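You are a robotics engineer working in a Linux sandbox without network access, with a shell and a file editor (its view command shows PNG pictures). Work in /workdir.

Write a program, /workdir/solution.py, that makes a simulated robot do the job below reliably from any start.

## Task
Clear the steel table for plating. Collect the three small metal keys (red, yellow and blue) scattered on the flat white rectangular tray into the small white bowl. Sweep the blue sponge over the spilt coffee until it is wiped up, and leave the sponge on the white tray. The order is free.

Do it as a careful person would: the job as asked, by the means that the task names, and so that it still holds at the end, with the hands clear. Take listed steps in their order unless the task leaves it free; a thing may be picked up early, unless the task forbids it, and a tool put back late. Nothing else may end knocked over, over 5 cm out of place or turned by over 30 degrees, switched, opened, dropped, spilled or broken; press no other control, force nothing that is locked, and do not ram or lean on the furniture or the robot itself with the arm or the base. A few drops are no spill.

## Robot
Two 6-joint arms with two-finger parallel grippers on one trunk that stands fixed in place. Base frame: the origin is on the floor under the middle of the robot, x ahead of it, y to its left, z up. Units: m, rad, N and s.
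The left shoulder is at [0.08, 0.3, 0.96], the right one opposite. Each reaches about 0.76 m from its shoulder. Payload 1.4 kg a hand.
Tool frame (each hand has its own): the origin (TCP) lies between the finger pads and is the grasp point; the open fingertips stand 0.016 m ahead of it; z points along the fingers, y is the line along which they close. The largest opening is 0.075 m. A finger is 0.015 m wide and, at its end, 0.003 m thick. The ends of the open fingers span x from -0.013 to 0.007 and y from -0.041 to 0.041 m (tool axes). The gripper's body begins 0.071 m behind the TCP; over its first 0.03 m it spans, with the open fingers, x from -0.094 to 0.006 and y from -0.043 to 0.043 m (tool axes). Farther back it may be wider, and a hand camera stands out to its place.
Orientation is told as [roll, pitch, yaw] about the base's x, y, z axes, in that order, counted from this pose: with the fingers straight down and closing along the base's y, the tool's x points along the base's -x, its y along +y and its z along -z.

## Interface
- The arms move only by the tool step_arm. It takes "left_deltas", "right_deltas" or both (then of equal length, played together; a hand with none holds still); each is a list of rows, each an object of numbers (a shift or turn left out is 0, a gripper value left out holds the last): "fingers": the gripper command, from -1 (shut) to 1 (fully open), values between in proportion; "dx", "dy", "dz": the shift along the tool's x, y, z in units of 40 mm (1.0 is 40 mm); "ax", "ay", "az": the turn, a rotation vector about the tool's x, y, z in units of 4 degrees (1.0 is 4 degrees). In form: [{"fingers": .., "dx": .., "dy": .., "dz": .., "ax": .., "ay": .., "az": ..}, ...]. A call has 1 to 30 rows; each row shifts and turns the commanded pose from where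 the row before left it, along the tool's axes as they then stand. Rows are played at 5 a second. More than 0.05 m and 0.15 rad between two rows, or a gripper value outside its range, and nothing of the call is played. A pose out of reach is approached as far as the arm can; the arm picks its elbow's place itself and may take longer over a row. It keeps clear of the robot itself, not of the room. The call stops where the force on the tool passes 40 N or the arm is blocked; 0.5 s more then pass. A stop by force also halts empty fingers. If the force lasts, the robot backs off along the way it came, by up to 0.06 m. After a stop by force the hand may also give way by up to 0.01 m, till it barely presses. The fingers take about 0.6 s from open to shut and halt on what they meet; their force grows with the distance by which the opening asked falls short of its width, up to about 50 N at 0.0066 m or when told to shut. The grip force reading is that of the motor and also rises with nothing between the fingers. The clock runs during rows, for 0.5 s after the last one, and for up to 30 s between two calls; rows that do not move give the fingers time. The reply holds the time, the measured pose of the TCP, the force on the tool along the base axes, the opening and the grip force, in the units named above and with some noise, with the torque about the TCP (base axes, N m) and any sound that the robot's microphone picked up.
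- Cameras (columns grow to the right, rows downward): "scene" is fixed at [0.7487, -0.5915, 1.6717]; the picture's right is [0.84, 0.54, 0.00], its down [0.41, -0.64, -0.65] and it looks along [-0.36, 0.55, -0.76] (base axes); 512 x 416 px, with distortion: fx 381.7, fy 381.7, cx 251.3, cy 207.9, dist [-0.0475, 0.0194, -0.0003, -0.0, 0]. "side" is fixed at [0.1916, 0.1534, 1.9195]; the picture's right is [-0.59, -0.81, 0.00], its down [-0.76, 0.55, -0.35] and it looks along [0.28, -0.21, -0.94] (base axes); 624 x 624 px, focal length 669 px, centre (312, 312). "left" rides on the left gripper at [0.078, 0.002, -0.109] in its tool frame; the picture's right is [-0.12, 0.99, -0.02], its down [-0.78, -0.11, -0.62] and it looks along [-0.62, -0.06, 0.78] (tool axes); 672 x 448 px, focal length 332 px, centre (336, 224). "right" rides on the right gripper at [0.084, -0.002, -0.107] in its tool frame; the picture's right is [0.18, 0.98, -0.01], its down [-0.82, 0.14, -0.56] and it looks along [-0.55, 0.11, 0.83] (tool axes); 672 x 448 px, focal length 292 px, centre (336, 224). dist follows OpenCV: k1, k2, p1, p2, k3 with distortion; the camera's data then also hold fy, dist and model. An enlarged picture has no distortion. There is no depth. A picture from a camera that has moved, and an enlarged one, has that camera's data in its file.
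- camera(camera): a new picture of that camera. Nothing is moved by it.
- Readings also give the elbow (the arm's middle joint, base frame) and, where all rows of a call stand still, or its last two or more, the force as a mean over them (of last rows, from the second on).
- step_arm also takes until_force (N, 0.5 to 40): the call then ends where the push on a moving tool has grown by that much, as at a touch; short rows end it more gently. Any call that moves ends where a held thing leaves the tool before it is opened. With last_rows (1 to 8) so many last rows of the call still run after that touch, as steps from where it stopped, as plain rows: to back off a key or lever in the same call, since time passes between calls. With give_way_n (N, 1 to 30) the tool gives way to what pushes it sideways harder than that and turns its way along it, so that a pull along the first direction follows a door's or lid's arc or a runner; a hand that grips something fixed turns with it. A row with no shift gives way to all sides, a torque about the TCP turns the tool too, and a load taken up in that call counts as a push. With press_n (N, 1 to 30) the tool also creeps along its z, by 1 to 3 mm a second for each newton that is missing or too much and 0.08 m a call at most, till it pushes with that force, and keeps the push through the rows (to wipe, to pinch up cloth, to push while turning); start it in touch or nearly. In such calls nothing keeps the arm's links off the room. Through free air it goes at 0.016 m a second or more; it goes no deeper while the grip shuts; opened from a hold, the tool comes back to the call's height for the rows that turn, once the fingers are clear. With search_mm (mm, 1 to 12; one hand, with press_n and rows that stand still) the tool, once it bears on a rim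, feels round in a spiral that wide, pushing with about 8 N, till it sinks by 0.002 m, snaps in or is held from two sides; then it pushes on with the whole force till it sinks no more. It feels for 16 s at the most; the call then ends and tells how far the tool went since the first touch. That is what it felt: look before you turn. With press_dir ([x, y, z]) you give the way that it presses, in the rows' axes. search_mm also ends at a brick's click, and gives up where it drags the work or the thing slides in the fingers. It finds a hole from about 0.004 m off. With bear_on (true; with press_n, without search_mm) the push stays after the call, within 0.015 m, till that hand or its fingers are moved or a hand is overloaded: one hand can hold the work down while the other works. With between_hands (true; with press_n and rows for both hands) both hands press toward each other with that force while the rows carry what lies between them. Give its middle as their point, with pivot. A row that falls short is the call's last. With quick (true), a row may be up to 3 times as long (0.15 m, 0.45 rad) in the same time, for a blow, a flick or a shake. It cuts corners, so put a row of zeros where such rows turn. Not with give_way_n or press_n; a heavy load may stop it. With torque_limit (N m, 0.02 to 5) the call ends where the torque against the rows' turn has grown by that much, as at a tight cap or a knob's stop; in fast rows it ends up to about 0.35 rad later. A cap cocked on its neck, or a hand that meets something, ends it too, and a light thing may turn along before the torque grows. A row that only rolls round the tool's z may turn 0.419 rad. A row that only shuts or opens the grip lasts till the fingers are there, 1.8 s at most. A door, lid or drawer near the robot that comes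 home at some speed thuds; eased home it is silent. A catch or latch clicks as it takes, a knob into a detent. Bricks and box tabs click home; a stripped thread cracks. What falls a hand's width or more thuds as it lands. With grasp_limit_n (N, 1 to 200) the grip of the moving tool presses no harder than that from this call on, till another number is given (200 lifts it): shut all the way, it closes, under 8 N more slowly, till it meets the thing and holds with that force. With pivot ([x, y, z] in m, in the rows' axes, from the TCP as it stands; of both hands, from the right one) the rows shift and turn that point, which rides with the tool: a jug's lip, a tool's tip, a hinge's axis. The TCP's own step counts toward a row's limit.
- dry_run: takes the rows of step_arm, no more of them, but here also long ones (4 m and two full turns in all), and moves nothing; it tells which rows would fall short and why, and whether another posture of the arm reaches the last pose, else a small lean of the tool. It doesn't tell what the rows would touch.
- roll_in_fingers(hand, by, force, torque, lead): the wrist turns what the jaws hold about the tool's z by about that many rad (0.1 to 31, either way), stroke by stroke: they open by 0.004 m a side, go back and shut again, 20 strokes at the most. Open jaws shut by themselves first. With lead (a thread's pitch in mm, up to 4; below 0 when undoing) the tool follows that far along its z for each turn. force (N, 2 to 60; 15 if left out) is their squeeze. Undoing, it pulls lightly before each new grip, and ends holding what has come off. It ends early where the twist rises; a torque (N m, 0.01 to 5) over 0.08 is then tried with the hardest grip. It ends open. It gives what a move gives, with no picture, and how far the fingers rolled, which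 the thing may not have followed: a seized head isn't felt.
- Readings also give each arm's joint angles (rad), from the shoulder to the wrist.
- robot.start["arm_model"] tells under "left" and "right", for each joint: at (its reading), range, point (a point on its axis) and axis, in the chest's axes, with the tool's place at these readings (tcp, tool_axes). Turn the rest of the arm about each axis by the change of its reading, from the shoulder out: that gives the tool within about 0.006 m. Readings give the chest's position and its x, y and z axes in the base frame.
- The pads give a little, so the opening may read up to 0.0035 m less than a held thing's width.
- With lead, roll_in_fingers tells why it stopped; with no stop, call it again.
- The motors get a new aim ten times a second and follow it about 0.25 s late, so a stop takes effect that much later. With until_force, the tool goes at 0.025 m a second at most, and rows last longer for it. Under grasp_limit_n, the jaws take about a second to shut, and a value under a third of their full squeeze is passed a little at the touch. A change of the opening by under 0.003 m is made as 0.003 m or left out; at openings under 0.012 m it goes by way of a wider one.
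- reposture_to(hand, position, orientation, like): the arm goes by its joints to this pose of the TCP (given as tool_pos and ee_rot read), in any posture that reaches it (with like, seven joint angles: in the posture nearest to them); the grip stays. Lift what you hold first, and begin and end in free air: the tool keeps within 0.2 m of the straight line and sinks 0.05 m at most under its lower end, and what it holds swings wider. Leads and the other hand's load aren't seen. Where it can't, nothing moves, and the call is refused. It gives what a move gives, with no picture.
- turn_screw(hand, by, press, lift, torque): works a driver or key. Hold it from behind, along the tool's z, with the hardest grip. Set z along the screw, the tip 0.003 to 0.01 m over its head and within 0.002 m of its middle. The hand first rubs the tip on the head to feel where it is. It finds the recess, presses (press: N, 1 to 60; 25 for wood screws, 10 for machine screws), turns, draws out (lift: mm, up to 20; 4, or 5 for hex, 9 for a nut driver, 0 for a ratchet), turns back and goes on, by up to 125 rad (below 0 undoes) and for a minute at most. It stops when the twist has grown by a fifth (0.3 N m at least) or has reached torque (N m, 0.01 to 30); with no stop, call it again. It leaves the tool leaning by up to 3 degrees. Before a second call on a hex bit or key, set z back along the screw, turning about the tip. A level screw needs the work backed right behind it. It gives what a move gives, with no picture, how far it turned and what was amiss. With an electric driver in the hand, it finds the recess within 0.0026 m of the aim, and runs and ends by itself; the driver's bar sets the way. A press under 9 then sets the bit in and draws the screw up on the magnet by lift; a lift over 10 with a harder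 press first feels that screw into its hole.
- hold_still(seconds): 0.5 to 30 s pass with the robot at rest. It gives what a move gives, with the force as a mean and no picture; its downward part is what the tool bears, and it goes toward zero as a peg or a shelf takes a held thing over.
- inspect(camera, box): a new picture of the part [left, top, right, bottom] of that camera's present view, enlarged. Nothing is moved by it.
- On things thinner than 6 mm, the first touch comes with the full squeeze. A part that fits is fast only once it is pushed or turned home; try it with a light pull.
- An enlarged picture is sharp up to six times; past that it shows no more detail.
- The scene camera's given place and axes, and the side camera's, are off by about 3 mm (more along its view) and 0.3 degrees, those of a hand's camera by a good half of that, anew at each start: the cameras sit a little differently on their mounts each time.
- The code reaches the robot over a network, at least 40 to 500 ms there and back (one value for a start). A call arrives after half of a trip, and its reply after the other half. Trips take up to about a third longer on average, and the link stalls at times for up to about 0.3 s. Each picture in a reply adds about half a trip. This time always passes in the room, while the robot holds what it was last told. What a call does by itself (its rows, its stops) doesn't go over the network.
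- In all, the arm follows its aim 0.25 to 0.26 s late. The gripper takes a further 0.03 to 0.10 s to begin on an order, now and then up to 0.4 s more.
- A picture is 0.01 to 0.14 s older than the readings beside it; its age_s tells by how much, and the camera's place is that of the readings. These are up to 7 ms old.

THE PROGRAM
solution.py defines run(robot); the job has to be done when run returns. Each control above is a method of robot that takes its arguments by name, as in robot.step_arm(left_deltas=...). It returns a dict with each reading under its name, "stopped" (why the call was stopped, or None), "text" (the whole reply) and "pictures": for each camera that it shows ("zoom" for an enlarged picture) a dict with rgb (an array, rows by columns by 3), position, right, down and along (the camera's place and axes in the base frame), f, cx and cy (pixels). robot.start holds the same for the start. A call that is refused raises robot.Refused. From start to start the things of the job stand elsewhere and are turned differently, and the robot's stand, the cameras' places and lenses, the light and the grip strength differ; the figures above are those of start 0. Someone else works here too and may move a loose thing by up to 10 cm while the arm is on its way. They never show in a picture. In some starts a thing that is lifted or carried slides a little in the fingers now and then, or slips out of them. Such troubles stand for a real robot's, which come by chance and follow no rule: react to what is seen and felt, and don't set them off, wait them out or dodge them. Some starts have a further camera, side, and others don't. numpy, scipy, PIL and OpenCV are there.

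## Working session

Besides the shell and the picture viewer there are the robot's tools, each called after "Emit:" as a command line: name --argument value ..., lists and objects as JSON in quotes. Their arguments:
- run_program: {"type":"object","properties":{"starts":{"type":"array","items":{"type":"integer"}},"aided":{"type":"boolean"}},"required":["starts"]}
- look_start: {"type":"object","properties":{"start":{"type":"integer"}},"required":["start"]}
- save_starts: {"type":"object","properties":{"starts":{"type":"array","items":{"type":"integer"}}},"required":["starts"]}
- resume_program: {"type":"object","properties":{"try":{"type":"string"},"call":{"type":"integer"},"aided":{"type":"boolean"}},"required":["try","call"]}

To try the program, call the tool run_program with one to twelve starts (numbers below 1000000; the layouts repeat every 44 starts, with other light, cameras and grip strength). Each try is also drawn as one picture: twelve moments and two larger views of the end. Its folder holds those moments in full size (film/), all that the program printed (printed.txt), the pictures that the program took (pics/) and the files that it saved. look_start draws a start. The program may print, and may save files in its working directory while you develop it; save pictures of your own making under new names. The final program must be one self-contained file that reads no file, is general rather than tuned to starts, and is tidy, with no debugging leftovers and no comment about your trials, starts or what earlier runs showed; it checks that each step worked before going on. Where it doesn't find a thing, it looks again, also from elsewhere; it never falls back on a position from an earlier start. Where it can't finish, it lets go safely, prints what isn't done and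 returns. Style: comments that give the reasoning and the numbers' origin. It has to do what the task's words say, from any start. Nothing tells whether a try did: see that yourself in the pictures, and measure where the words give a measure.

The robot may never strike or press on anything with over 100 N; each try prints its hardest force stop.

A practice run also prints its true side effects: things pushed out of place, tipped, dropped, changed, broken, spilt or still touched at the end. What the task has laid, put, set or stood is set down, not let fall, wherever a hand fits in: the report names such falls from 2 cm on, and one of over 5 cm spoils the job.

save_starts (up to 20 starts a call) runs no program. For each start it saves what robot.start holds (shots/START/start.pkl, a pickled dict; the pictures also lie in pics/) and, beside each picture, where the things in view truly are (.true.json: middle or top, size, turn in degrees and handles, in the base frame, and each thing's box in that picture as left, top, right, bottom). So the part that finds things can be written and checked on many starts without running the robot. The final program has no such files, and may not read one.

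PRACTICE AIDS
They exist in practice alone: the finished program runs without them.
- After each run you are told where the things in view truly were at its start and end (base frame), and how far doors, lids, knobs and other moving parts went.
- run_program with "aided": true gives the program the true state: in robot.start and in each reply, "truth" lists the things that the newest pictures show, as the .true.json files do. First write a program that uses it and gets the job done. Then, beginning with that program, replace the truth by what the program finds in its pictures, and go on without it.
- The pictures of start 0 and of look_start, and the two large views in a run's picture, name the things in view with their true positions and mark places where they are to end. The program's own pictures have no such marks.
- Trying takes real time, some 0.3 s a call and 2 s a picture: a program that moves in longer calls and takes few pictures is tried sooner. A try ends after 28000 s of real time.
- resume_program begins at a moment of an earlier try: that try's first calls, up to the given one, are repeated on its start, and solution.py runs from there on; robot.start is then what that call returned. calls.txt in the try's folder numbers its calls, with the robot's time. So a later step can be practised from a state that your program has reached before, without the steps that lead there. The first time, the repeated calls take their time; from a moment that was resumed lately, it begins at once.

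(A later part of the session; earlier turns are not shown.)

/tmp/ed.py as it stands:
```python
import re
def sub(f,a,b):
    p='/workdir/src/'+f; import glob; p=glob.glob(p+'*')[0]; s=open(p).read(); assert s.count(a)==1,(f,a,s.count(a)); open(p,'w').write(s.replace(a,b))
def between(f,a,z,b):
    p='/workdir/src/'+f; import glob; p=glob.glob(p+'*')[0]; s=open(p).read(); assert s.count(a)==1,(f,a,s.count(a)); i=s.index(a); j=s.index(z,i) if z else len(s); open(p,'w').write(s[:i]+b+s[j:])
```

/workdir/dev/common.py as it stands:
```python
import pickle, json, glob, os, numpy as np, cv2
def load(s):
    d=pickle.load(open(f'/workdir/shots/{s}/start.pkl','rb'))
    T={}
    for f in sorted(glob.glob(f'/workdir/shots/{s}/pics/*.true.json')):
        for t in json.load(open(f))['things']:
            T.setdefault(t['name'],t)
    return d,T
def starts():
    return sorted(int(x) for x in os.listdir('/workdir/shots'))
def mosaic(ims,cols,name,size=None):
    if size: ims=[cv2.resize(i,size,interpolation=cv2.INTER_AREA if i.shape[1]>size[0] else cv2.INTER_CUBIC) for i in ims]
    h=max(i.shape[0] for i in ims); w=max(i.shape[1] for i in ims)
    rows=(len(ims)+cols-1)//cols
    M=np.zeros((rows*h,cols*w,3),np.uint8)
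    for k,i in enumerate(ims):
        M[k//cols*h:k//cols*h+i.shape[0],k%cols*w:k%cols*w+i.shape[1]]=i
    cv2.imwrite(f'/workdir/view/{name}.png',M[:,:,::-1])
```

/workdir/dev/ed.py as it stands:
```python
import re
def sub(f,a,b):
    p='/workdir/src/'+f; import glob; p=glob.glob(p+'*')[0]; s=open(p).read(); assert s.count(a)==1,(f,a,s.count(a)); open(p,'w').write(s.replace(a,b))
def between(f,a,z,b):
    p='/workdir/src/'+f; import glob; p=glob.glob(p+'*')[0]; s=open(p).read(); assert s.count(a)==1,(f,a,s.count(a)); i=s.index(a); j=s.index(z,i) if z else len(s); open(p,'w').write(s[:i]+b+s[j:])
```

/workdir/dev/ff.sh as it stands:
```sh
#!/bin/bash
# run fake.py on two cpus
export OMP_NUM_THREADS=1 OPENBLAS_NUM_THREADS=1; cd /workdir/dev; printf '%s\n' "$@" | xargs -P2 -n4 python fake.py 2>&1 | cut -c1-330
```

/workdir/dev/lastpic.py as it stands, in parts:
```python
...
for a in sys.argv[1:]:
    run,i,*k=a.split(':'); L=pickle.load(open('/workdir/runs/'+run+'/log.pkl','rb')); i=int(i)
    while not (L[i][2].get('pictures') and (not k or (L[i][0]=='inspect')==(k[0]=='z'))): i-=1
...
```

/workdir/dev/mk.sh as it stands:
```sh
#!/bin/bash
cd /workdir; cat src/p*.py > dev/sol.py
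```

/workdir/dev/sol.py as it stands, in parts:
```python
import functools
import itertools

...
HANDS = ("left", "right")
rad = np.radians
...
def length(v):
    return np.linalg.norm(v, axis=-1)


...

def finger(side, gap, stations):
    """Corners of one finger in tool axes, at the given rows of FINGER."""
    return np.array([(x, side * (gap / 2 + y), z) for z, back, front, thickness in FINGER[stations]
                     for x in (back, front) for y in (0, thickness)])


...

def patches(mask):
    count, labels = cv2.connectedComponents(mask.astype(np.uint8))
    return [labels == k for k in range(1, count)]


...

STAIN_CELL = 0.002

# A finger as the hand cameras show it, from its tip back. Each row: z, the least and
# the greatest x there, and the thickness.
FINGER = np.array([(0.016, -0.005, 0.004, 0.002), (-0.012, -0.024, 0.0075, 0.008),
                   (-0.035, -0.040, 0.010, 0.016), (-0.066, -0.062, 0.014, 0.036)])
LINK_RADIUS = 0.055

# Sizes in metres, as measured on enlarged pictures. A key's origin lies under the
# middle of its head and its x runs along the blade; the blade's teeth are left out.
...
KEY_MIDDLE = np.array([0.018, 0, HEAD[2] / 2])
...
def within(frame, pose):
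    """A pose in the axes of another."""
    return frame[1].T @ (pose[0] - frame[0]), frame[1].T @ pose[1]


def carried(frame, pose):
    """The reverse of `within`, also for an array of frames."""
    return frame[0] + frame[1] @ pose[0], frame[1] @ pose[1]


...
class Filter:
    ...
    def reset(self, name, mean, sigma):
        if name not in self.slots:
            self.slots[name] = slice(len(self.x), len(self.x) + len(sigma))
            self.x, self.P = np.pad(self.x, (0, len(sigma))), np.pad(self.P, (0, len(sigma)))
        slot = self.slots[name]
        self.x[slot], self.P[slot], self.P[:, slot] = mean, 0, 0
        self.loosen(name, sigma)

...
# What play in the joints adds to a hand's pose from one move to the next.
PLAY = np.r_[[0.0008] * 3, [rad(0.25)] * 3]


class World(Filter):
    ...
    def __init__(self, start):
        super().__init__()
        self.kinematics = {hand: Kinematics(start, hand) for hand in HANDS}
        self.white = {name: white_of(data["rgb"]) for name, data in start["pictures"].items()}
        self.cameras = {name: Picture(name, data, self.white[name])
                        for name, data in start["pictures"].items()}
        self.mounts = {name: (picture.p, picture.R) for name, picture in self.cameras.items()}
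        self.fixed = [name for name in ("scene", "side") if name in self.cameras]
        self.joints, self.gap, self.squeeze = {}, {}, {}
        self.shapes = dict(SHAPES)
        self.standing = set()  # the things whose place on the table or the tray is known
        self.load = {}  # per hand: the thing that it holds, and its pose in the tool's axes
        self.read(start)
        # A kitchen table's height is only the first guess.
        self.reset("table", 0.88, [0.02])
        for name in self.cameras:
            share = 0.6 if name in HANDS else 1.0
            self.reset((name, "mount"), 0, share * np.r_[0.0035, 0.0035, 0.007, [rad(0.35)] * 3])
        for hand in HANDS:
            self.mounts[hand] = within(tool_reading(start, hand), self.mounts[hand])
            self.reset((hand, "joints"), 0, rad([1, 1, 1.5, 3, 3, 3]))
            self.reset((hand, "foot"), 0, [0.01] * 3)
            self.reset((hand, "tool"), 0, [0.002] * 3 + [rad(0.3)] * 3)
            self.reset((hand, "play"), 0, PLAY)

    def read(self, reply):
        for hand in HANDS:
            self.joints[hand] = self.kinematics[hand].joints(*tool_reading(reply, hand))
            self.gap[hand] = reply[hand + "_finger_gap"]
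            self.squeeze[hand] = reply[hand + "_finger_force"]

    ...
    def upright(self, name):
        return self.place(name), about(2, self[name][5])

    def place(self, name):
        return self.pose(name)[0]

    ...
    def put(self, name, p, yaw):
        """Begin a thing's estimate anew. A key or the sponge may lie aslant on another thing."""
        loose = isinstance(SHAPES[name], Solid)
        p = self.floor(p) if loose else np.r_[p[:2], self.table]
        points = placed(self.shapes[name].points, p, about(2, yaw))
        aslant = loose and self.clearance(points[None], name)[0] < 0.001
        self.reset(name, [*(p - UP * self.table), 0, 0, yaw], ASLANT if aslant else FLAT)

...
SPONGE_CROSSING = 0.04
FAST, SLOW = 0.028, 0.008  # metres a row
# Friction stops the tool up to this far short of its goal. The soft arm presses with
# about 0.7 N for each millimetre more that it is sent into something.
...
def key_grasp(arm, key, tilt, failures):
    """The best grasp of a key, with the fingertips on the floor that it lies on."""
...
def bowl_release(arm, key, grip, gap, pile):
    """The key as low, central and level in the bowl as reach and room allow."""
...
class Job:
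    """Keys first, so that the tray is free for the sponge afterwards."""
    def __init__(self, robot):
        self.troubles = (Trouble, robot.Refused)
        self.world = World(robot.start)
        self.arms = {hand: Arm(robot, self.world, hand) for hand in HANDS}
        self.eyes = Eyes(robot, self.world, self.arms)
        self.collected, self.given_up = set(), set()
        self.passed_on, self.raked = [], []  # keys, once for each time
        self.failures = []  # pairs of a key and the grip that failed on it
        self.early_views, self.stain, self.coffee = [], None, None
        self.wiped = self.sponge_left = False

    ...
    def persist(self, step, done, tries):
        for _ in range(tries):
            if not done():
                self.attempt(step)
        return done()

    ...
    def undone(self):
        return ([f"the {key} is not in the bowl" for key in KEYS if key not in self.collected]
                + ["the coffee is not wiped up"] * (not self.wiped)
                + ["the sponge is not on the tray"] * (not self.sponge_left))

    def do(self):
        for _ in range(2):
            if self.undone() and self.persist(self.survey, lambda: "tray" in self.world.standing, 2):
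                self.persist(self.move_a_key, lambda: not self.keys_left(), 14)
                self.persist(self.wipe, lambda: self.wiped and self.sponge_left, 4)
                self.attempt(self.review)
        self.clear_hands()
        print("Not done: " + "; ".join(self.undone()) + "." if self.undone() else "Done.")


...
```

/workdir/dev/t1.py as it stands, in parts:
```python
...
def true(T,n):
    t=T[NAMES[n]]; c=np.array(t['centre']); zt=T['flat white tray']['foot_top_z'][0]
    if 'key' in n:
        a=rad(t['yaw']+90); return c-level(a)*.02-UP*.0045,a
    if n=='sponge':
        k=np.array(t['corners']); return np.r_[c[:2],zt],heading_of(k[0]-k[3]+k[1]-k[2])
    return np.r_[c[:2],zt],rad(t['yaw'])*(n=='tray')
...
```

```bash
cd /workdir/dev; cat > /tmp/x.py <<'EOF'
from ed import *
sub('p7','''            if self.undone() and self.persist(self.survey, lambda: "tray" in self.world.standing, 2):
''','''            if not self.undone():
                break
            if self.persist(self.survey, lambda: "tray" in self.world.standing, 2):
''')
EOF
PYTHONPATH=.:$PYTHONPATH python /tmp/x.py; ./mk.sh; cat > /tmp/b1.py <<'EOF'
from t1 import *
class F:
    class Refused(Exception): pass
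rs=[]
for s in starts():
    st,T=load(s); rs.append(min(length(true(T,'bowl')[0][:2]-[.08,y]) for y in (.3,-.3)))
rs=np.array(rs); print(np.sort(rs*1e3).astype(int))
rng=np.random.default_rng(0); d=rng.uniform(.04,.1,(4000,1)); a=rng.uniform(0,7,(4000,1)); R=np.hypot(rs+d*np.cos(a),d*np.sin(a))
print([(r,round((R>r).mean(),3)) for r in (.62,.64,.66,.68,.70)])
st,T=load(0); F.start=st; J=Job(F); w=J.world; w.reset('table',.885,[.001]); arm=J.arms['right']
w.put('red key',np.array([.5,-.1,0]),.45)
for r in (.6,.62,.64,.66,.67,.68,.69,.70,.71):
    w.put('bowl',np.array([.08+r,-.3,0]),0); w.standing={'bowl'}; o=[]
    for yaw in (.45,.45+np.pi):
      w.put('red key',np.array([.5,-.1,0]),yaw)
      g=key_grasp(arm,'red key',rad(40),[]); grip=within(g.pose,w.upright('red key'))
      for pile in (0,2):
        c=bowl_release(arm,'red key',grip,.04,pile)
        o.append('c%.0f %s'%(c.cost,(carried(c.pose,grip)[0]+carried(c.pose,grip)[1]@KEY_MIDDLE-w.place('bowl'))*1e3) if c.pose else '--')
    print(r,o)
EOF
PYTHONPATH=.:$PYTHONPATH python /tmp/b1.py
```

```text
[384 393 401 413 415 420 431 440 444 448 460 468 475 478 479 495 497 504 512 552 555 572 578 582 583 601 607 633 636 659 695]
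[(0.62, np.float64(0.187)), (0.64, np.float64(0.138)), (0.66, np.float64(0.095)), (0.68, np.float64(0.063)), (0.7, np.float64(0.04))]
0.6 ['c5 [ 0.0  0.0 33.0]', 'c1 [-8.0  0.0 42.0]', 'c2 [ 8.0 -0.0 28.0]', 'c1 [ 0.0  0.0 42.0]']
0.62 ['c7 [ 0.0  0.0 38.0]', 'c2 [ 0.0  0.0 42.0]', 'c4 [ 8.0 -0.0 28.0]', 'c1 [ 0.0  0.0 42.0]']
0.64 ['c9 [-0.0  0.0 44.0]', 'c5 [-0.0  0.0 42.0]', 'c7 [ 0.0  0.0 38.0]', 'c2 [ 0.0  0.0 42.0]']
0.66 ['c14 [ 0.0 -0.0 50.0]', 'c8 [ 8.0 -0.0 47.0]', 'c8 [-8.0  0.0 44.0]', 'c4 [-8.0  0.0 42.0]']
0.67 ['c15 [16.0 -0.0 44.0]', 'c11 [-8.0  0.0 52.0]', 'c9 [-8.0  0.0 44.0]', 'c5 [-8.0  0.0 42.0]']
0.68 ['c19 [ 0.0  0.0 55.0]', 'c13 [ 8.0 -0.0 52.0]', 'c12 [-8.0  0.0 44.0]', 'c8 [-8.0  0.0 47.0]']
0.69 ['c20 [-8.0  0.0 55.0]', 'c16 [-8.0  0.0 55.0]', 'c17 [-8.0  0.0 50.0]', 'c11 [-8.0  0.0 47.0]']
0.7 ['--', '--', 'c20 [-16.0   0.0  50.0]', 'c15 [-16.0   0.0  52.0]']
0.71 ['--', '--', 'c24 [-16.0   0.0  55.0]', 'c20 [-16.0   0.0  55.0]']
```

```bash
cd /workdir/dev; cat > /tmp/x.py <<'EOF'
from ed import *
sub('p1','import functools\n','''"""Clear the table: three keys into the bowl, the coffee wiped up, the sponge on the tray.

There is no depth camera and the soft arms don't know well where their hands are, so all
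is found by fitting outlines of known size to the pictures (Solid, Rim, Match). The fits
feed one estimate of the things, the table and the robot's own errors (World). Grasps and
releases are chosen among many poses for reach and room (Choice). Job takes the steps in
turn, checks each by the grip or a picture, and repeats what didn't work.
"""

import functools
''')
sub('p2','''STAIN_CELL = 0.002

# A finger as the hand cameras show it, from its tip back. Each row: z, the least and
# the greatest x there, and the thickness.
FINGER = np.array([(0.016, -0.005, 0.004, 0.002), (-0.012, -0.024, 0.0075, 0.008),
                   (-0.035, -0.040, 0.010, 0.016), (-0.066, -0.062, 0.014, 0.036)])
LINK_RADIUS = 0.055

''','''# ---------------------------------------------------------------- the things

''')
sub('p2','''def finger(side, gap, stations):''','''# A finger as the hand cameras show it, from its tip back. Each row: z, the least and
# the greatest x there, and the thickness.
FINGER = np.array([(0.016, -0.005, 0.004, 0.002), (-0.012, -0.024, 0.0075, 0.008),
                   (-0.035, -0.040, 0.010, 0.016), (-0.066, -0.062, 0.014, 0.036)])


def finger(side, gap, stations):''')
import glob
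p=glob.glob('/workdir/src/p2*')[0]; s=open(p).read()
i=s.index('def patches(mask):'); j=s.index('# ---------------------------------------------------------------- the things')
s=s[:i]+s[j:].rstrip('\n')+'''


# ---------------------------------------------------------------- the coffee

STAIN_CELL = 0.002  # a stain is kept as points on a grid this fine


'''+s[i:j].rstrip('\n')+'\n'
open(p,'w').write(s)
sub('p3','''PLAY = np.r_[[0.0008] * 3, [rad(0.25)] * 3]
''','''PLAY = np.r_[[0.0008] * 3, [rad(0.25)] * 3]
LINK_RADIUS = 0.055  # encloses a link of an arm, with its motors
''')
sub('p3','''        for name in self.cameras:
            share = 0.6 if name in HANDS else 1.0
''','''        # The cameras and hands start with the errors that the robot's data sheet gives.
        for name in self.cameras:
            share = 0.6 if name in HANDS else 1.0
''')
sub('p7','''        self.troubles = (Trouble, robot.Refused)
''','''        # An outline that can't be fitted spoils only its step, like a failed move.
        self.troubles = (Trouble, robot.Refused, np.linalg.LinAlgError, cv2.error)
''')
sub('p4','''FAST, SLOW = 0.028, 0.008  # metres a row
''','''FAST, SLOW = 0.028, 0.008  # metres a row: 0.14 m/s in free air, 0.04 m/s near things
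''')
EOF
PYTHONPATH=.:$PYTHONPATH python /tmp/x.py; ./mk.sh; awk 'length>100{print FILENAME": "FNR": "length}' sol.py; python - <<'EOF'
import ast,re
src=open('/workdir/dev/sol.py').read(); t=ast.parse(src)
names=[n.name for n in ast.walk(t) if isinstance(n,(ast.FunctionDef,ast.ClassDef))]+[x.id for n in t.body if isinstance(n,ast.Assign) for x in ast.walk(n.targets[0]) if isinstance(x,ast.Name)]+[n.attr for n in ast.walk(t) if isinstance(n,ast.Attribute) and isinstance(n.ctx,ast.Store)]
print('unused',[n for n in set(names) if len(re.findall(r'\b'+n+r'\b',src))<2])
EOF
grep -n -i "#.*\(trial\|start \|starts\|run \|runs\|earlier\|tried\)" sol.py; ./ff.sh 0 1; cp sol.py ../solution.py; cp -r ../src /tmp/src_v5; wc -l ../solution.py
```

```text
unused ['__getitem__']
508:# middle of its head and its x runs along the blade; the blade's teeth are left out.
683:        # The cameras and hands start with the errors that the robot's data sheet gives.
0 Ry g0 c0.7 t18 >B 0,28,s7| Rb g0 c0.8 t18 >B 0,35,s3| Rr g13 c3.1 t18 >B 0,42,s3| Ls g c0.4 t33 >T 35| 181s+18
1 Ry g1 c2.1 t30 >B 8,44,s25| Rb g5 c1.6 t40 >B 0,45,s10| Rr g13 c3.6 t43 >B 16,47,s13| Ls g c1.8 t43 >T 18| 190s+13
1812 ../solution.py
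```

Emit:
run_program --starts '[32,33,34,35,36,37,38,39,40,41,42,43]'

```text
start 32: the program ran to its end; ended at 292 s after 153 calls; force stops 0; side effects: none; picture: runs/019_start32/film.png
truly, at the start (base frame, m): van key middle [0.54, -0.068, 0.892], turned -23.0 degrees; soup bowl middle [0.483, -0.303, 0.911], turned 82.0 degrees; gas key middle [0.575, -0.129, 0.892], turned -25.0 degrees; gate key middle [0.599, -0.012, 0.892], turned -111.0 degrees; blue sponge middle [0.524, 0.238, 0.901]; flat white tray middle [0.596, -0.059, 0.889], turned -16.0 degrees; plating table left drawer middle [0.579, -0.291, 0.745], slid to 0.0 (shut 0.0, open 0.4); dinner plate middle [0.621, -0.562, 0.892], turned -66.0 degrees; dinner plate middle [0.621, -0.562, 0.898], turned -66.0 degrees; dinner plate middle [0.621, -0.562, 0.905], turned -66.0 degrees; dinner plate middle [0.621, -0.562, 0.911], turned -66.0 degrees; dinner plate middle [0.621, -0.562, 0.918], turned -66.0 degrees; dinner plate middle [0.621, -0.562, 0.924], turned -66.0 degrees; onion middle [0.403, 0.523, 0.548], turned -135.0 degrees
truly, at the end (base frame, m): van key middle [0.481, -0.301, 0.901], turned -91.0 degrees; soup bowl middle [0.483, -0.303, 0.911], turned 82.0 degrees; gas key middle [0.48, -0.301, 0.91], turned -89.0 degrees; gate key middle [0.486, -0.301, 0.919], turned -90.0 degrees; blue sponge middle [0.608, -0.021, 0.905]; flat white tray middle [0.609, -0.066, 0.889], turned -14.0 degrees; plating table left drawer middle [0.579, -0.291, 0.745], slid to 0.0 (shut 0.0, open 0.4); dinner plate middle [0.621, -0.562, 0.924], turned -66.0 degrees; dinner plate middle [0.621, -0.562, 0.918], turned -66.0 degrees; dinner plate middle [0.621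, -0.562, 0.911], turned -66.0 degrees; dinner plate middle [0.621, -0.562, 0.905], turned -66.0 degrees; dinner plate middle [0.621, -0.562, 0.898], turned -66.0 degrees; dinner plate middle [0.621, -0.562, 0.892], turned -66.0 degrees
truly, parts that move: plating table left drawer slides from 0 (shut) to 400 (open) mm: 0 at the start, 0 to 0 on the way, 0 at the end
Done.

start 33: the program ran to its end; ended at 222 s after 129 calls; force stops 0; side effects: none; picture: runs/019_start33/film.png
truly, at the start (base frame, m): van key middle [0.619, -0.105, 0.892], turned -18.0 degrees; soup bowl middle [0.647, -0.258, 0.912], turned -29.0 degrees; gas key middle [0.543, -0.051, 0.892], turned 19.0 degrees; gate key middle [0.577, 0.012, 0.892], turned 58.0 degrees; blue sponge middle [0.521, 0.272, 0.901]; flat white tray middle [0.611, -0.023, 0.89], turned 1.0 degrees; spoon middle [0.471, -0.251, 0.715], turned -94.0 degrees; plating table left drawer middle [0.501, -0.258, 0.745], slid to 0.0545 (shut 0.0, open 0.4); spoon middle [0.522, -0.252, 0.715], turned -93.0 degrees; dinner plate middle [0.493, -0.569, 0.892], turned -90.0 degrees; dinner plate middle [0.493, -0.569, 0.899], turned -90.0 degrees; dinner plate middle [0.493, -0.569, 0.905], turned -90.0 degrees; dinner plate middle [0.493, -0.569, 0.912], turned -90.0 degrees; dinner plate middle [0.493, -0.569, 0.918], turned -90.0 degrees; dinner plate middle [0.493, -0.569, 0.925], turned -90.0 degrees; onion middle [0.391, 0.55, 0.548], turned -140.0 degrees
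truly, at the end (base frame, m): van key middle [0.65, -0.263, 0.917], turned -86.0 degrees; soup bowl middle [0.647, -0.258, 0.912], turned -29.0 degrees; gas key middle [0.643, -0.252, 0.9], turned 38.0 degrees; gate key middle [0.644, -0.257, 0.908], turned 97.0 degrees; blue sponge middle [0.613, 0.027, 0.905]; flat white tray middle [0.62, -0.022, 0.89], turned 1.0 degrees; spoon middle [0.423, -0.25, 0.715], turned -91.0 degrees; plating table left drawer middle [0.501, -0.258, 0.745], slid to 0.0545 (shut 0.0, open 0.4); dinner plate middle [0.493, -0.569, 0.925], turned -90.0 degrees; dinner plate middle [0.493, -0.569, 0.918], turned -90.0 degrees; spoon middle [0.471, -0.251, 0.715], turned -94.0 degrees; dinner plate middle [0.493, -0.569, 0.912], turned -90.0 degrees; dinner plate middle [0.493, -0.569, 0.905], turned -90.0 degrees; dinner plate middle [0.493, -0.569, 0.899], turned -90.0 degrees; dinner plate middle [0.493, -0.569, 0.892], turned -90.0 degrees
truly, parts that move: plating table left drawer slides from 0 (shut) to 400 (open) mm: 54.5 at the start, 54.5 to 54.5 on the way, 54.5 at the end
Done.

start 34: the program ran to its end; ended at 280 s after 142 calls; force stops 0; side effects: none; picture: runs/019_start34/film.png
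truly, at the start (base frame, m): van key middle [0.452, -0.102, 0.891], turned -10.0 degrees; soup bowl middle [0.518, -0.312, 0.911], turned -177.0 degrees; gas key middle [0.494, -0.035, 0.891], turned 66.0 degrees; gate key middle [0.503, -0.128, 0.891], turned -3.0 degrees; blue sponge middle [0.499, 0.288, 0.9]; flat white tray middle [0.512, -0.077, 0.888], turned 3.0 degrees; plating table left drawer middle [0.567, -0.241, 0.744], slid to 0.0 (shut 0.0, open 0.4); dinner plate middle [0.624, -0.544, 0.891], turned -109.0 degrees; dinner plate middle [0.624, -0.544, 0.898], turned -109.0 degrees; dinner plate middle [0.624, -0.544, 0.904], turned -109.0 degrees; dinner plate middle [0.624, -0.544, 0.911], turned -109.0 degrees; dinner plate middle [0.624, -0.544, 0.917], turned -109.0 degrees; dinner plate middle [0.624, -0.544, 0.924], turned -109.0 degrees; onion middle [0.372, 0.569, 0.547], turned -133.0 degrees
truly, at the end (base frame, m): van key middle [0.519, -0.31, 0.917], turned -91.0 degrees; soup bowl middle [0.518, -0.312, 0.911], turned -177.0 degrees; gas key middle [0.51, -0.313, 0.899], turned 88.0 degrees; gate key middle [0.518, -0.31, 0.908], turned -94.0 degrees; blue sponge middle [0.52, -0.077, 0.904]; flat white tray middle [0.522, -0.078, 0.888], turned 5.0 degrees; plating table left drawer middle [0.567, -0.241, 0.744], slid to 0.0 (shut 0.0, open 0.4); dinner plate middle [0.624, -0.544, 0.924], turned -109.0 degrees; dinner plate middle [0.624, -0.544, 0.917], turned -109.0 degrees; dinner plate middle [0.624, -0.544, 0.911], turned -109.0 degrees; dinner plate middle [0.624, -0.544, 0.904], turned -109.0 degrees; dinner plate middle [0.624, -0.544, 0.898], turned -109.0 degrees; dinner plate middle [0.624, -0.544, 0.891], turned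 -109.0 degrees
truly, parts that move: plating table left drawer slides from 0 (shut) to 400 (open) mm: 0 at the start, 0 to 0 on the way, 0 at the end
Done.

start 35: the program ran to its end; ended at 298 s after 136 calls; force stops 0; side effects: none; picture: runs/019_start35/film.png
truly, at the start (base frame, m): van key middle [0.443, 0.002, 0.892], turned -9.0 degrees; soup bowl middle [0.518, -0.283, 0.912], turned 71.0 degrees; gas key middle [0.484, -0.028, 0.892], turned -12.0 degrees; gate key middle [0.502, 0.077, 0.892], turned -165.0 degrees; blue sponge middle [0.474, 0.3, 0.901]; flat white tray middle [0.498, 0.034, 0.889], turned -14.0 degrees; dinner plate middle [0.439, -0.565, 0.925], turned -112.0 degrees; dinner plate middle [0.439, -0.565, 0.918], turned -112.0 degrees; dinner plate middle [0.439, -0.565, 0.912], turned -112.0 degrees; dinner plate middle [0.439, -0.565, 0.905], turned -112.0 degrees; dinner plate middle [0.439, -0.565, 0.899], turned -112.0 degrees; dinner plate middle [0.439, -0.565, 0.892], turned -112.0 degrees; plating table right drawer middle [0.375, -0.726, 0.745], slid to 0.0668 (shut 0.0, open 0.4); fork middle [0.296, -0.713, 0.712], turned -97.0 degrees; fork middle [0.331, -0.719, 0.712], turned -96.0 degrees; plating table left drawer middle [0.483, -0.233, 0.745], slid to 0.0 (shut 0.0, open 0.4)
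truly, at the end (base frame, m): van key middle [0.526, -0.283, 0.9], turned -91.0 degrees; soup bowl middle [0.518, -0.283, 0.912], turned 71.0 degrees; gas key middle [0.521, -0.289, 0.908], turned -88.0 degrees; gate key middle [0.511, -0.284, 0.918], turned 92.0 degrees; blue sponge middle [0.507, 0.035, 0.905]; flat white tray middle [0.507, 0.035, 0.889], turned -13.0 degrees; dinner plate middle [0.439, -0.565, 0.925], turned -112.0 degrees; dinner plate middle [0.439, -0.565, 0.918], turned -112.0 degrees; dinner plate middle [0.439, -0.565, 0.912], turned -112.0 degrees; dinner plate middle [0.439, -0.565, 0.905], turned -112.0 degrees; dinner plate middle [0.439, -0.565, 0.899], turned -112.0 degrees; dinner plate middle [0.439, -0.565, 0.892], turned -112.0 degrees; plating table left drawer middle [0.483, -0.233, 0.745], slid to 0.0 (shut 0.0, open 0.4); plating table right drawer middle [0.375, -0.726, 0.745], slid to 0.0668 (shut 0.0, open 0.4); fork middle [0.296, -0.713, 0.712], turned -97.0 degrees; fork middle [0.331, -0.719, 0.712], turned -96.0 degrees
truly, parts that move: plating table right drawer slides from 0 (shut) to 400 (open) mm: 66.8 at the start, 66.8 to 66.8 on the way, 66.8 at the end; plating table left drawer slides from 0 (shut) to 400 (open) mm: 0 at the start, 0 to 0 on the way, 0 at the end
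Done.

start 36: the program ran to its end; ended at 317 s after 158 calls; force stops 0; side effects: none; picture: runs/019_start36/film.png
truly, at the start (base frame, m): van key middle [0.449, -0.075, 0.895], turned -173.0 degrees; soup bowl middle [0.413, -0.329, 0.915], turned -109.0 degrees; gas key middle [0.404, -0.152, 0.895], turned 161.0 degrees; gate key middle [0.454, -0.182, 0.895], turned -14.0 degrees; blue sponge middle [0.515, 0.264, 0.905]; flat white tray middle [0.472, -0.106, 0.893], turned -7.0 degrees; dinner plate middle [0.508, -0.596, 0.928], turned -146.0 degrees; dinner plate middle [0.508, -0.596, 0.922], turned -146.0 degrees; dinner plate middle [0.508, -0.596, 0.915], turned -146.0 degrees; dinner plate middle [0.508, -0.596, 0.909], turned -146.0 degrees; dinner plate middle [0.508, -0.596, 0.902], turned -146.0 degrees; dinner plate middle [0.508, -0.596, 0.896], turned -146.0 degrees; plating table left drawer middle [0.51, -0.269, 0.749], slid to 0.0 (shut 0.0, open 0.4)
truly, at the end (base frame, m): van key middle [0.413, -0.327, 0.921], turned 86.0 degrees; soup bowl middle [0.413, -0.329, 0.915], turned -109.0 degrees; gas key middle [0.406, -0.328, 0.903], turned 86.0 degrees; gate key middle [0.416, -0.327, 0.911], turned -90.0 degrees; blue sponge middle [0.482, -0.11, 0.909]; flat white tray middle [0.482, -0.108, 0.893], turned -7.0 degrees; dinner plate middle [0.508, -0.596, 0.928], turned -146.0 degrees; dinner plate middle [0.508, -0.596, 0.922], turned -146.0 degrees; dinner plate middle [0.508, -0.596, 0.915], turned -146.0 degrees; dinner plate middle [0.508, -0.596, 0.909], turned -146.0 degrees; dinner plate middle [0.508, -0.596, 0.902], turned -146.0 degrees; dinner plate middle [0.508, -0.596, 0.896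], turned -146.0 degrees; plating table left drawer middle [0.51, -0.269, 0.749], slid to 0.0 (shut 0.0, open 0.4)
truly, parts that move: plating table left drawer slides from 0 (shut) to 400 (open) mm: 0 at the start, 0 to 0 on the way, 0 at the end
Done.

start 37: the program ran to its end; ended at 344 s after 165 calls; force stops 0; side effects: none; picture: runs/019_start37/film.png
truly, at the start (base frame, m): van key middle [0.61, 0.009, 0.894], turned 28.0 degrees; soup bowl middle [0.714, -0.238, 0.914], turned -5.0 degrees; gas key middle [0.639, 0.111, 0.894], turned -166.0 degrees; gate key middle [0.679, -0.005, 0.894], turned 8.0 degrees; blue sponge middle [0.485, 0.314, 0.904]; flat white tray middle [0.659, 0.061, 0.892], turned 20.0 degrees; plating table left drawer middle [0.598, -0.207, 0.748], slid to 0.0 (shut 0.0, open 0.4); dinner plate middle [0.656, -0.545, 0.895], turned -143.0 degrees; dinner plate middle [0.656, -0.545, 0.901], turned -143.0 degrees; dinner plate middle [0.656, -0.545, 0.908], turned -143.0 degrees; dinner plate middle [0.656, -0.545, 0.914], turned -143.0 degrees; dinner plate middle [0.656, -0.545, 0.921], turned -143.0 degrees; dinner plate middle [0.656, -0.545, 0.927], turned -143.0 degrees; onion middle [0.334, 0.583, 0.55], turned -128.0 degrees
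truly, at the end (base frame, m): van key middle [0.711, -0.231, 0.902], turned 7.0 degrees; soup bowl middle [0.712, -0.238, 0.914], turned -6.0 degrees; gas key middle [0.714, -0.239, 0.91], turned -87.0 degrees; gate key middle [0.725, -0.238, 0.921], turned -7.0 degrees; blue sponge middle [0.648, 0.087, 0.908]; flat white tray middle [0.667, 0.064, 0.892], turned 20.0 degrees; plating table left drawer middle [0.598, -0.207, 0.748], slid to 0.0 (shut 0.0, open 0.4); dinner plate middle [0.656, -0.545, 0.927], turned -143.0 degrees; dinner plate middle [0.656, -0.545, 0.921], turned -143.0 degrees; dinner plate middle [0.656, -0.545, 0.914], turned -143.0 degrees; dinner plate middle [0.656, -0.545, 0.908], turned -143.0 degrees
truly, parts that move: plating table left drawer slides from 0 (shut) to 400 (open) mm: 0 at the start, 0 to 0 on the way, 0 at the end
Setback: the right hand has no free pose for the blue key.
Done.

start 38: the program ran to its end; ended at 312 s after 163 calls; force stops 0; side effects: none; picture: runs/019_start38/film.png
truly, at the start (base frame, m): van key middle [0.566, -0.038, 0.884], turned 37.0 degrees; soup bowl middle [0.678, -0.243, 0.903], turned -5.0 degrees; gas key middle [0.615, 0.045, 0.884], turned -158.0 degrees; gate key middle [0.645, -0.076, 0.884], turned 21.0 degrees; blue sponge middle [0.554, 0.295, 0.893]; flat white tray middle [0.625, 0.003, 0.881], turned 17.0 degrees; spoon middle [0.566, -0.229, 0.706], turned -90.0 degrees; plating table left drawer middle [0.596, -0.234, 0.737], slid to 0.0285 (shut 0.0, open 0.4); dinner plate middle [0.6, -0.51, 0.884], turned -103.0 degrees; dinner plate middle [0.6, -0.51, 0.89], turned -103.0 degrees; dinner plate middle [0.6, -0.51, 0.897], turned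 -103.0 degrees; dinner plate middle [0.6, -0.51, 0.903], turned -103.0 degrees; dinner plate middle [0.6, -0.51, 0.91], turned -103.0 degrees; dinner plate middle [0.6, -0.51, 0.916], turned -103.0 degrees; onion middle [0.414, 0.577, 0.54], turned -126.0 degrees
truly, at the end (base frame, m): van key middle [0.677, -0.235, 0.892], turned 33.0 degrees; soup bowl middle [0.678, -0.243, 0.903], turned -5.0 degrees; gas key middle [0.679, -0.241, 0.901], turned -94.0 degrees; gate key middle [0.672, -0.249, 0.912], turned 43.0 degrees; blue sponge middle [0.638, 0.019, 0.897]; flat white tray middle [0.64, 0.002, 0.881], turned 16.0 degrees; dinner plate middle [0.6, -0.51, 0.916], turned -103.0 degrees; dinner plate middle [0.6, -0.51, 0.91], turned -103.0 degrees; dinner plate middle [0.6, -0.51, 0.903], turned -103.0 degrees; dinner plate middle [0.6, -0.51, 0.897], turned -103.0 degrees; dinner plate middle [0.6, -0.51, 0.89], turned -103.0 degrees; dinner plate middle [0.6, -0.51, 0.884], turned -103.0 degrees; spoon middle [0.566, -0.229, 0.706], turned -90.0 degrees; plating table left drawer middle [0.596, -0.234, 0.737], slid to 0.0285 (shut 0.0, open 0.4)
truly, parts that move: plating table left drawer slides from 0 (shut) to 400 (open) mm: 28.5 at the start, 28.5 to 28.5 on the way, 28.5 at the end
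Done.

start 39: the program ran to its end; ended at 292 s after 144 calls; force stops 0; side effects: none; picture: runs/019_start39/film.png
truly, at the start (base frame, m): van key middle [0.495, 0.038, 0.888], turned 8.0 degrees; soup bowl middle [0.537, -0.262, 0.908], turned -130.0 degrees; gas key middle [0.449, -0.048, 0.888], turned 164.0 degrees; gate key middle [0.49, -0.071, 0.888], turned -22.0 degrees; blue sponge middle [0.53, 0.256, 0.898]; flat white tray middle [0.506, 0.009, 0.886], turned -3.0 degrees; plating table left drawer middle [0.553, -0.276, 0.742], slid to 0.0 (shut 0.0, open 0.4); dinner plate middle [0.591, -0.566, 0.889], turned -137.0 degrees; dinner plate middle [0.591, -0.566, 0.895], turned -137.0 degrees; dinner plate middle [0.591, -0.566, 0.902], turned -137.0 degrees; dinner plate middle [0.591, -0.566, 0.908], turned -137.0 degrees; dinner plate middle [0.591, -0.566, 0.915], turned -137.0 degrees; dinner plate middle [0.591, -0.566, 0.921], turned -137.0 degrees; onion middle [0.413, 0.543, 0.545], turned -140.0 degrees
truly, at the end (base frame, m): van key middle [0.536, -0.259, 0.915], turned -85.0 degrees; soup bowl middle [0.537, -0.262, 0.908], turned -130.0 degrees; gas key middle [0.53, -0.262, 0.897], turned 93.0 degrees; gate key middle [0.537, -0.258, 0.906], turned -83.0 degrees; blue sponge middle [0.517, 0.004, 0.902]; flat white tray middle [0.511, 0.008, 0.886], turned -2.0 degrees; plating table left drawer middle [0.553, -0.276, 0.742], slid to 0.0 (shut 0.0, open 0.4); dinner plate middle [0.591, -0.566, 0.921], turned -137.0 degrees; dinner plate middle [0.591, -0.566, 0.915], turned -137.0 degrees; dinner plate middle [0.591, -0.566, 0.908], turned -137.0 degrees; dinner plate middle [0.591, -0.566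, 0.902], turned -137.0 degrees; dinner plate middle [0.591, -0.566, 0.895], turned -137.0 degrees; dinner plate middle [0.591, -0.566, 0.889], turned -137.0 degrees
truly, parts that move: plating table left drawer slides from 0 (shut) to 400 (open) mm: 0 at the start, 0 to 0 on the way, 0 at the end
Done.

start 40: the program ran to its end; ended at 330 s after 153 calls; force stops 0; side effects: none; picture: runs/019_start40/film.png
truly, at the start (base frame, m): van key middle [0.522, -0.016, 0.883], turned 18.0 degrees; soup bowl middle [0.496, -0.163, 0.903], turned -156.0 degrees; gas key middle [0.473, -0.007, 0.883], turned 26.0 degrees; gate key middle [0.49, 0.085, 0.883], turned 15.0 degrees; blue sponge middle [0.464, 0.34, 0.892]; flat white tray middle [0.523, 0.061, 0.881], turned 9.0 degrees; dinner plate middle [0.563, -0.408, 0.89], turned -116.0 degrees; dinner plate middle [0.563, -0.408, 0.883], turned -116.0 degrees; dinner plate middle [0.563, -0.408, 0.896], turned -116.0 degrees; dinner plate middle [0.563, -0.408, 0.903], turned -116.0 degrees; dinner plate middle [0.563, -0.408, 0.909], turned -116.0 degrees; dinner plate middle [0.563, -0.408, 0.916], turned -116.0 degrees; plating table left drawer middle [0.57, -0.182, 0.736], slid to 0.0 (shut 0.0, open 0.4)
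truly, at the end (base frame, m): van key middle [0.498, -0.16, 0.9], turned 37.0 degrees; soup bowl middle [0.496, -0.163, 0.903], turned -156.0 degrees; gas key middle [0.489, -0.167, 0.891], turned 111.0 degrees; gate key middle [0.494, -0.164, 0.909], turned 42.0 degrees; blue sponge middle [0.528, 0.066, 0.896]; flat white tray middle [0.527, 0.062, 0.881], turned 9.0 degrees; dinner plate middle [0.563, -0.408, 0.916], turned -116.0 degrees; dinner plate middle [0.563, -0.408, 0.909], turned -116.0 degrees; dinner plate middle [0.563, -0.408, 0.903], turned -116.0 degrees; dinner plate middle [0.563, -0.408, 0.896], turned -116.0 degrees; dinner plate middle [0.563, -0.408, 0.89], turned -116.0 degrees; dinner plate middle [0.563, -0.408, 0.883], turned -116.0 degrees; plating table left drawer middle [0.57, -0.182, 0.736], slid to 0.0 (shut 0.0, open 0.4)
truly, parts that move: plating table left drawer slides from 0 (shut) to 400 (open) mm: 0 at the start, 0 to 0 on the way, 0 at the end
Done.

start 41: the program ran to its end; ended at 304 s after 168 calls; force stops 0; side effects: none; picture: runs/019_start41/film.png
truly, at the start (base frame, m): van key middle [0.663, 0.029, 0.885], turned 8.0 degrees; soup bowl middle [0.565, -0.23, 0.905], turned -28.0 degrees; gas key middle [0.618, 0.129, 0.885], turned -97.0 degrees; gate key middle [0.606, 0.027, 0.885], turned -9.0 degrees; blue sponge middle [0.449, 0.341, 0.895]; flat white tray middle [0.638, 0.084, 0.883], turned 22.0 degrees; dinner plate middle [0.539, -0.485, 0.886], turned -98.0 degrees; dinner plate middle [0.539, -0.485, 0.892], turned -98.0 degrees; dinner plate middle [0.539, -0.485, 0.899], turned -98.0 degrees; dinner plate middle [0.539, -0.485, 0.905], turned -98.0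 degrees; dinner plate middle [0.539, -0.485, 0.912], turned -98.0 degrees; dinner plate middle [0.539, -0.485, 0.918], turned -98.0 degrees; plating table left drawer middle [0.557, -0.181, 0.739], slid to 0.0 (shut 0.0, open 0.4)
truly, at the end (base frame, m): van key middle [0.562, -0.235, 0.918], turned -5.0 degrees; soup bowl middle [0.565, -0.23, 0.905], turned -28.0 degrees; gas key middle [0.566, -0.228, 0.901], turned -88.0 degrees; gate key middle [0.572, -0.226, 0.893], turned -60.0 degrees; blue sponge middle [0.645, 0.102, 0.899]; flat white tray middle [0.659, 0.087, 0.883], turned 20.0 degrees; dinner plate middle [0.539, -0.485, 0.918], turned -98.0 degrees; dinner plate middle [0.539, -0.485, 0.912], turned -98.0 degrees; dinner plate middle [0.539, -0.485, 0.905], turned -98.0 degrees; dinner plate middle [0.539, -0.485, 0.899], turned -98.0 degrees; dinner plate middle [0.539, -0.485, 0.892], turned -98.0 degrees; dinner plate middle [0.539, -0.485, 0.886], turned -98.0 degrees; plating table left drawer middle [0.557, -0.181, 0.739], slid to 0.0 (shut 0.0, open 0.4)
truly, parts that move: plating table left drawer slides from 0 (shut) to 400 (open) mm: 0 at the start, 0 to 0 on the way, 0 at the end
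Done.

start 42: the program ran to its end; ended at 313 s after 145 calls; force stops 0; side effects: none; picture: runs/019_start42/film.png
truly, at the start (base frame, m): van key middle [0.577, -0.027, 0.898], turned 41.0 degrees; soup bowl middle [0.712, -0.39, 0.918], turned 164.0 degrees; gas key middle [0.605, -0.128, 0.898], turned -4.0 degrees; gate key middle [0.534, -0.076, 0.898], turned 11.0 degrees; blue sponge middle [0.499, 0.21, 0.907]; flat white tray middle [0.587, -0.062, 0.895], turned 10.0 degrees; plating table left drawer middle [0.531, -0.321, 0.751], slid to 0.0 (shut 0.0, open 0.4); dinner plate middle [0.561, -0.595, 0.898], turned -57.0 degrees; dinner plate middle [0.561, -0.595, 0.905], turned -57.0 degrees; dinner plate middle [0.561, -0.595, 0.911], turned -57.0 degrees; dinner plate middle [0.561, -0.595, 0.918], turned -57.0 degrees; dinner plate middle [0.561, -0.595, 0.924], turned -57.0 degrees; dinner plate middle [0.561, -0.595, 0.931], turned -57.0 degrees; onion middle [0.358, 0.504, 0.554], turned -140.0 degrees; onion middle [0.452, 0.497, 0.554], turned -178.0 degrees; onion middle [0.364, 0.577, 0.554], turned -86.0 degrees
truly, at the end (base frame, m): van key middle [0.698, -0.386, 0.919], turned 25.0 degrees; soup bowl middle [0.712, -0.39, 0.918], turned 165.0 degrees; gas key middle [0.722, -0.405, 0.916], turned -99.0 degrees; gate key middle [0.716, -0.388, 0.905], turned 84.0 degrees; blue sponge middle [0.577, -0.04, 0.911]; flat white tray middle [0.591, -0.064, 0.895], turned 10.0 degrees; plating table left drawer middle [0.531, -0.321, 0.751], slid to 0.0 (shut 0.0, open 0.4); dinner plate middle [0.561, -0.595, 0.931], turned -57.0 degrees; dinner plate middle [0.561, -0.595, 0.924], turned -57.0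 degrees; dinner plate middle [0.561, -0.595, 0.918], turned -57.0 degrees; dinner plate middle [0.561, -0.595, 0.911], turned -57.0 degrees; dinner plate middle [0.561, -0.595, 0.905], turned -57.0 degrees; dinner plate middle [0.561, -0.595, 0.898], turned -57.0 degrees
truly, parts that move: plating table left drawer slides from 0 (shut) to 400 (open) mm: 0 at the start, 0 to 0 on the way, 0 at the end
Done.

start 43: the program ran to its end; ended at 278 s after 164 calls; force stops 0; side effects: none; picture: runs/019_start43/film.png
truly, at the start (base frame, m): van key middle [0.632, 0.061, 0.894], turned 12.0 degrees; soup bowl middle [0.736, -0.116, 0.914], turned 121.0 degrees; gas key middle [0.561, 0.08, 0.894], turned 35.0 degrees; gate key middle [0.577, 0.167, 0.894], turned -148.0 degrees; blue sponge middle [0.439, 0.388, 0.903]; flat white tray middle [0.614, 0.136, 0.891], turned 17.0 degrees; plating table left drawer middle [0.556, -0.132, 0.747], slid to 0.0 (shut 0.0, open 0.4); dinner plate middle [0.655, -0.429, 0.894], turned -27.0 degrees; dinner plate middle [0.655, -0.429, 0.901], turned -27.0 degrees; dinner plate middle [0.655, -0.429, 0.907], turned -27.0 degrees; dinner plate middle [0.655, -0.429, 0.914], turned -27.0 degrees; dinner plate middle [0.655, -0.429, 0.92], turned -27.0 degrees; dinner plate middle [0.655, -0.429, 0.927], turned -27.0 degrees
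truly, at the end (base frame, m): van key middle [0.746, 0.472, 0.899], turned -179.0 degrees; soup bowl middle [0.736, -0.116, 0.914], turned 121.0 degrees; gas key middle [0.73, 0.465, 0.89], turned 102.0 degrees; gate key middle [0.746, 0.502, 0.89], turned -80.0 degrees; blue sponge middle [0.612, 0.178, 0.907]; flat white tray middle [0.62, 0.138, 0.891], turned 17.0 degrees; dinner plate middle [0.655, -0.429, 0.927], turned -27.0 degrees; dinner plate middle [0.655, -0.429, 0.92], turned -27.0 degrees; dinner plate middle [0.655, -0.429, 0.914], turned -27.0 degrees; dinner plate middle [0.655, -0.429, 0.907], turned -27.0 degrees; dinner plate middle [0.655, -0.429, 0.901], turned -27.0 degrees; dinner plate middle [0.655, -0.429, 0.894], turned -27.0 degrees; plating table left drawer middle [0.556, -0.132, 0.747], slid to 0.0 (shut 0.0, open 0.4)
truly, parts that move: plating table left drawer slides from 0 (shut) to 400 (open) mm: 0 at the start, 0 to 0 on the way, 0 at the end
Done.
```

```bash
cd /workdir; head -30 runs/019_start43/calls.txt | cut -c1-150; ls runs/019_start43/pics/*.png | head -24 | xargs -n1 basename | tr '\n' ' '; cat > dev/pv.py <<'EOF'
# pv.py cols width run:lo-hi,... from pics/
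from t1 import *
import glob
cols,W=int(sys.argv[1]),int(sys.argv[2]); ims=[]
for a in sys.argv[3:]:
    run,_,ix=a.partition(':'); F=sorted(glob.glob('/workdir/runs/'+run+'/pics/*.png'))
    for t in ix.split(','):
        lo,_,hi=t.partition('-')
        for f in F:
            b=f.split('/')[-1]
            if int(lo)<=int(b.split('_')[0])<=int(hi or lo):
                im=cv2.resize(cv2.imread(f)[...,::-1].copy(),(W,W*3//4),interpolation=cv2.INTER_AREA); cv2.putText(im,run.split('start')[1]+':'+b[:-4],(3,14),0,.5,(255,0,255),1); ims.append(im)
mosaic(ims,cols,'z'); print(len(ims))
EOF
```

```text
1 2.7 s step_arm
2 5.1 s step_arm
3 5.2 s camera
4 14.7 s inspect
5 14.9 s camera
6 16.2 s inspect
7 16.5 s inspect
8 20.4 s inspect
9 20.8 s camera
10 21.1 s inspect
11 21.3 s camera
12 22.6 s inspect
13 22.8 s inspect
14 23.0 s inspect
15 29.6 s step_arm
16 29.9 s inspect
17 30.2 s camera
18 37.1 s step_arm
19 37.2 s camera
20 40.8 s step_arm
21 41.6 s step_arm
22 43.1 s step_arm
23 45.1 s step_arm
24 46.6 s step_arm
25 52.2 s step_arm
26 52.3 s camera
27 52.5 s inspect
28 52.8 s inspect
29 57.9 s step_arm
30 58.1 s inspect
000_left.png 000_right.png 000_scene.png 000_side.png 004_scene.png 005_zoom.png 007_scene.png 008_zoom.png 009_zoom.png 010_zoom.png 012_scene.png 013_zoom.png 014_scene.png 015_zoom.png 016_zoom.png 017_zoom.png 020_zoom.png 021_left.png 024_left.png 033_left.png 034_zoom.png 035_zoom.png 038_zoom.png 047_left.png 
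```

```bash
cd /workdir/dev; python pv.py 4 440 019_start43:12,13,33-38,47-50
```

```text
9
```

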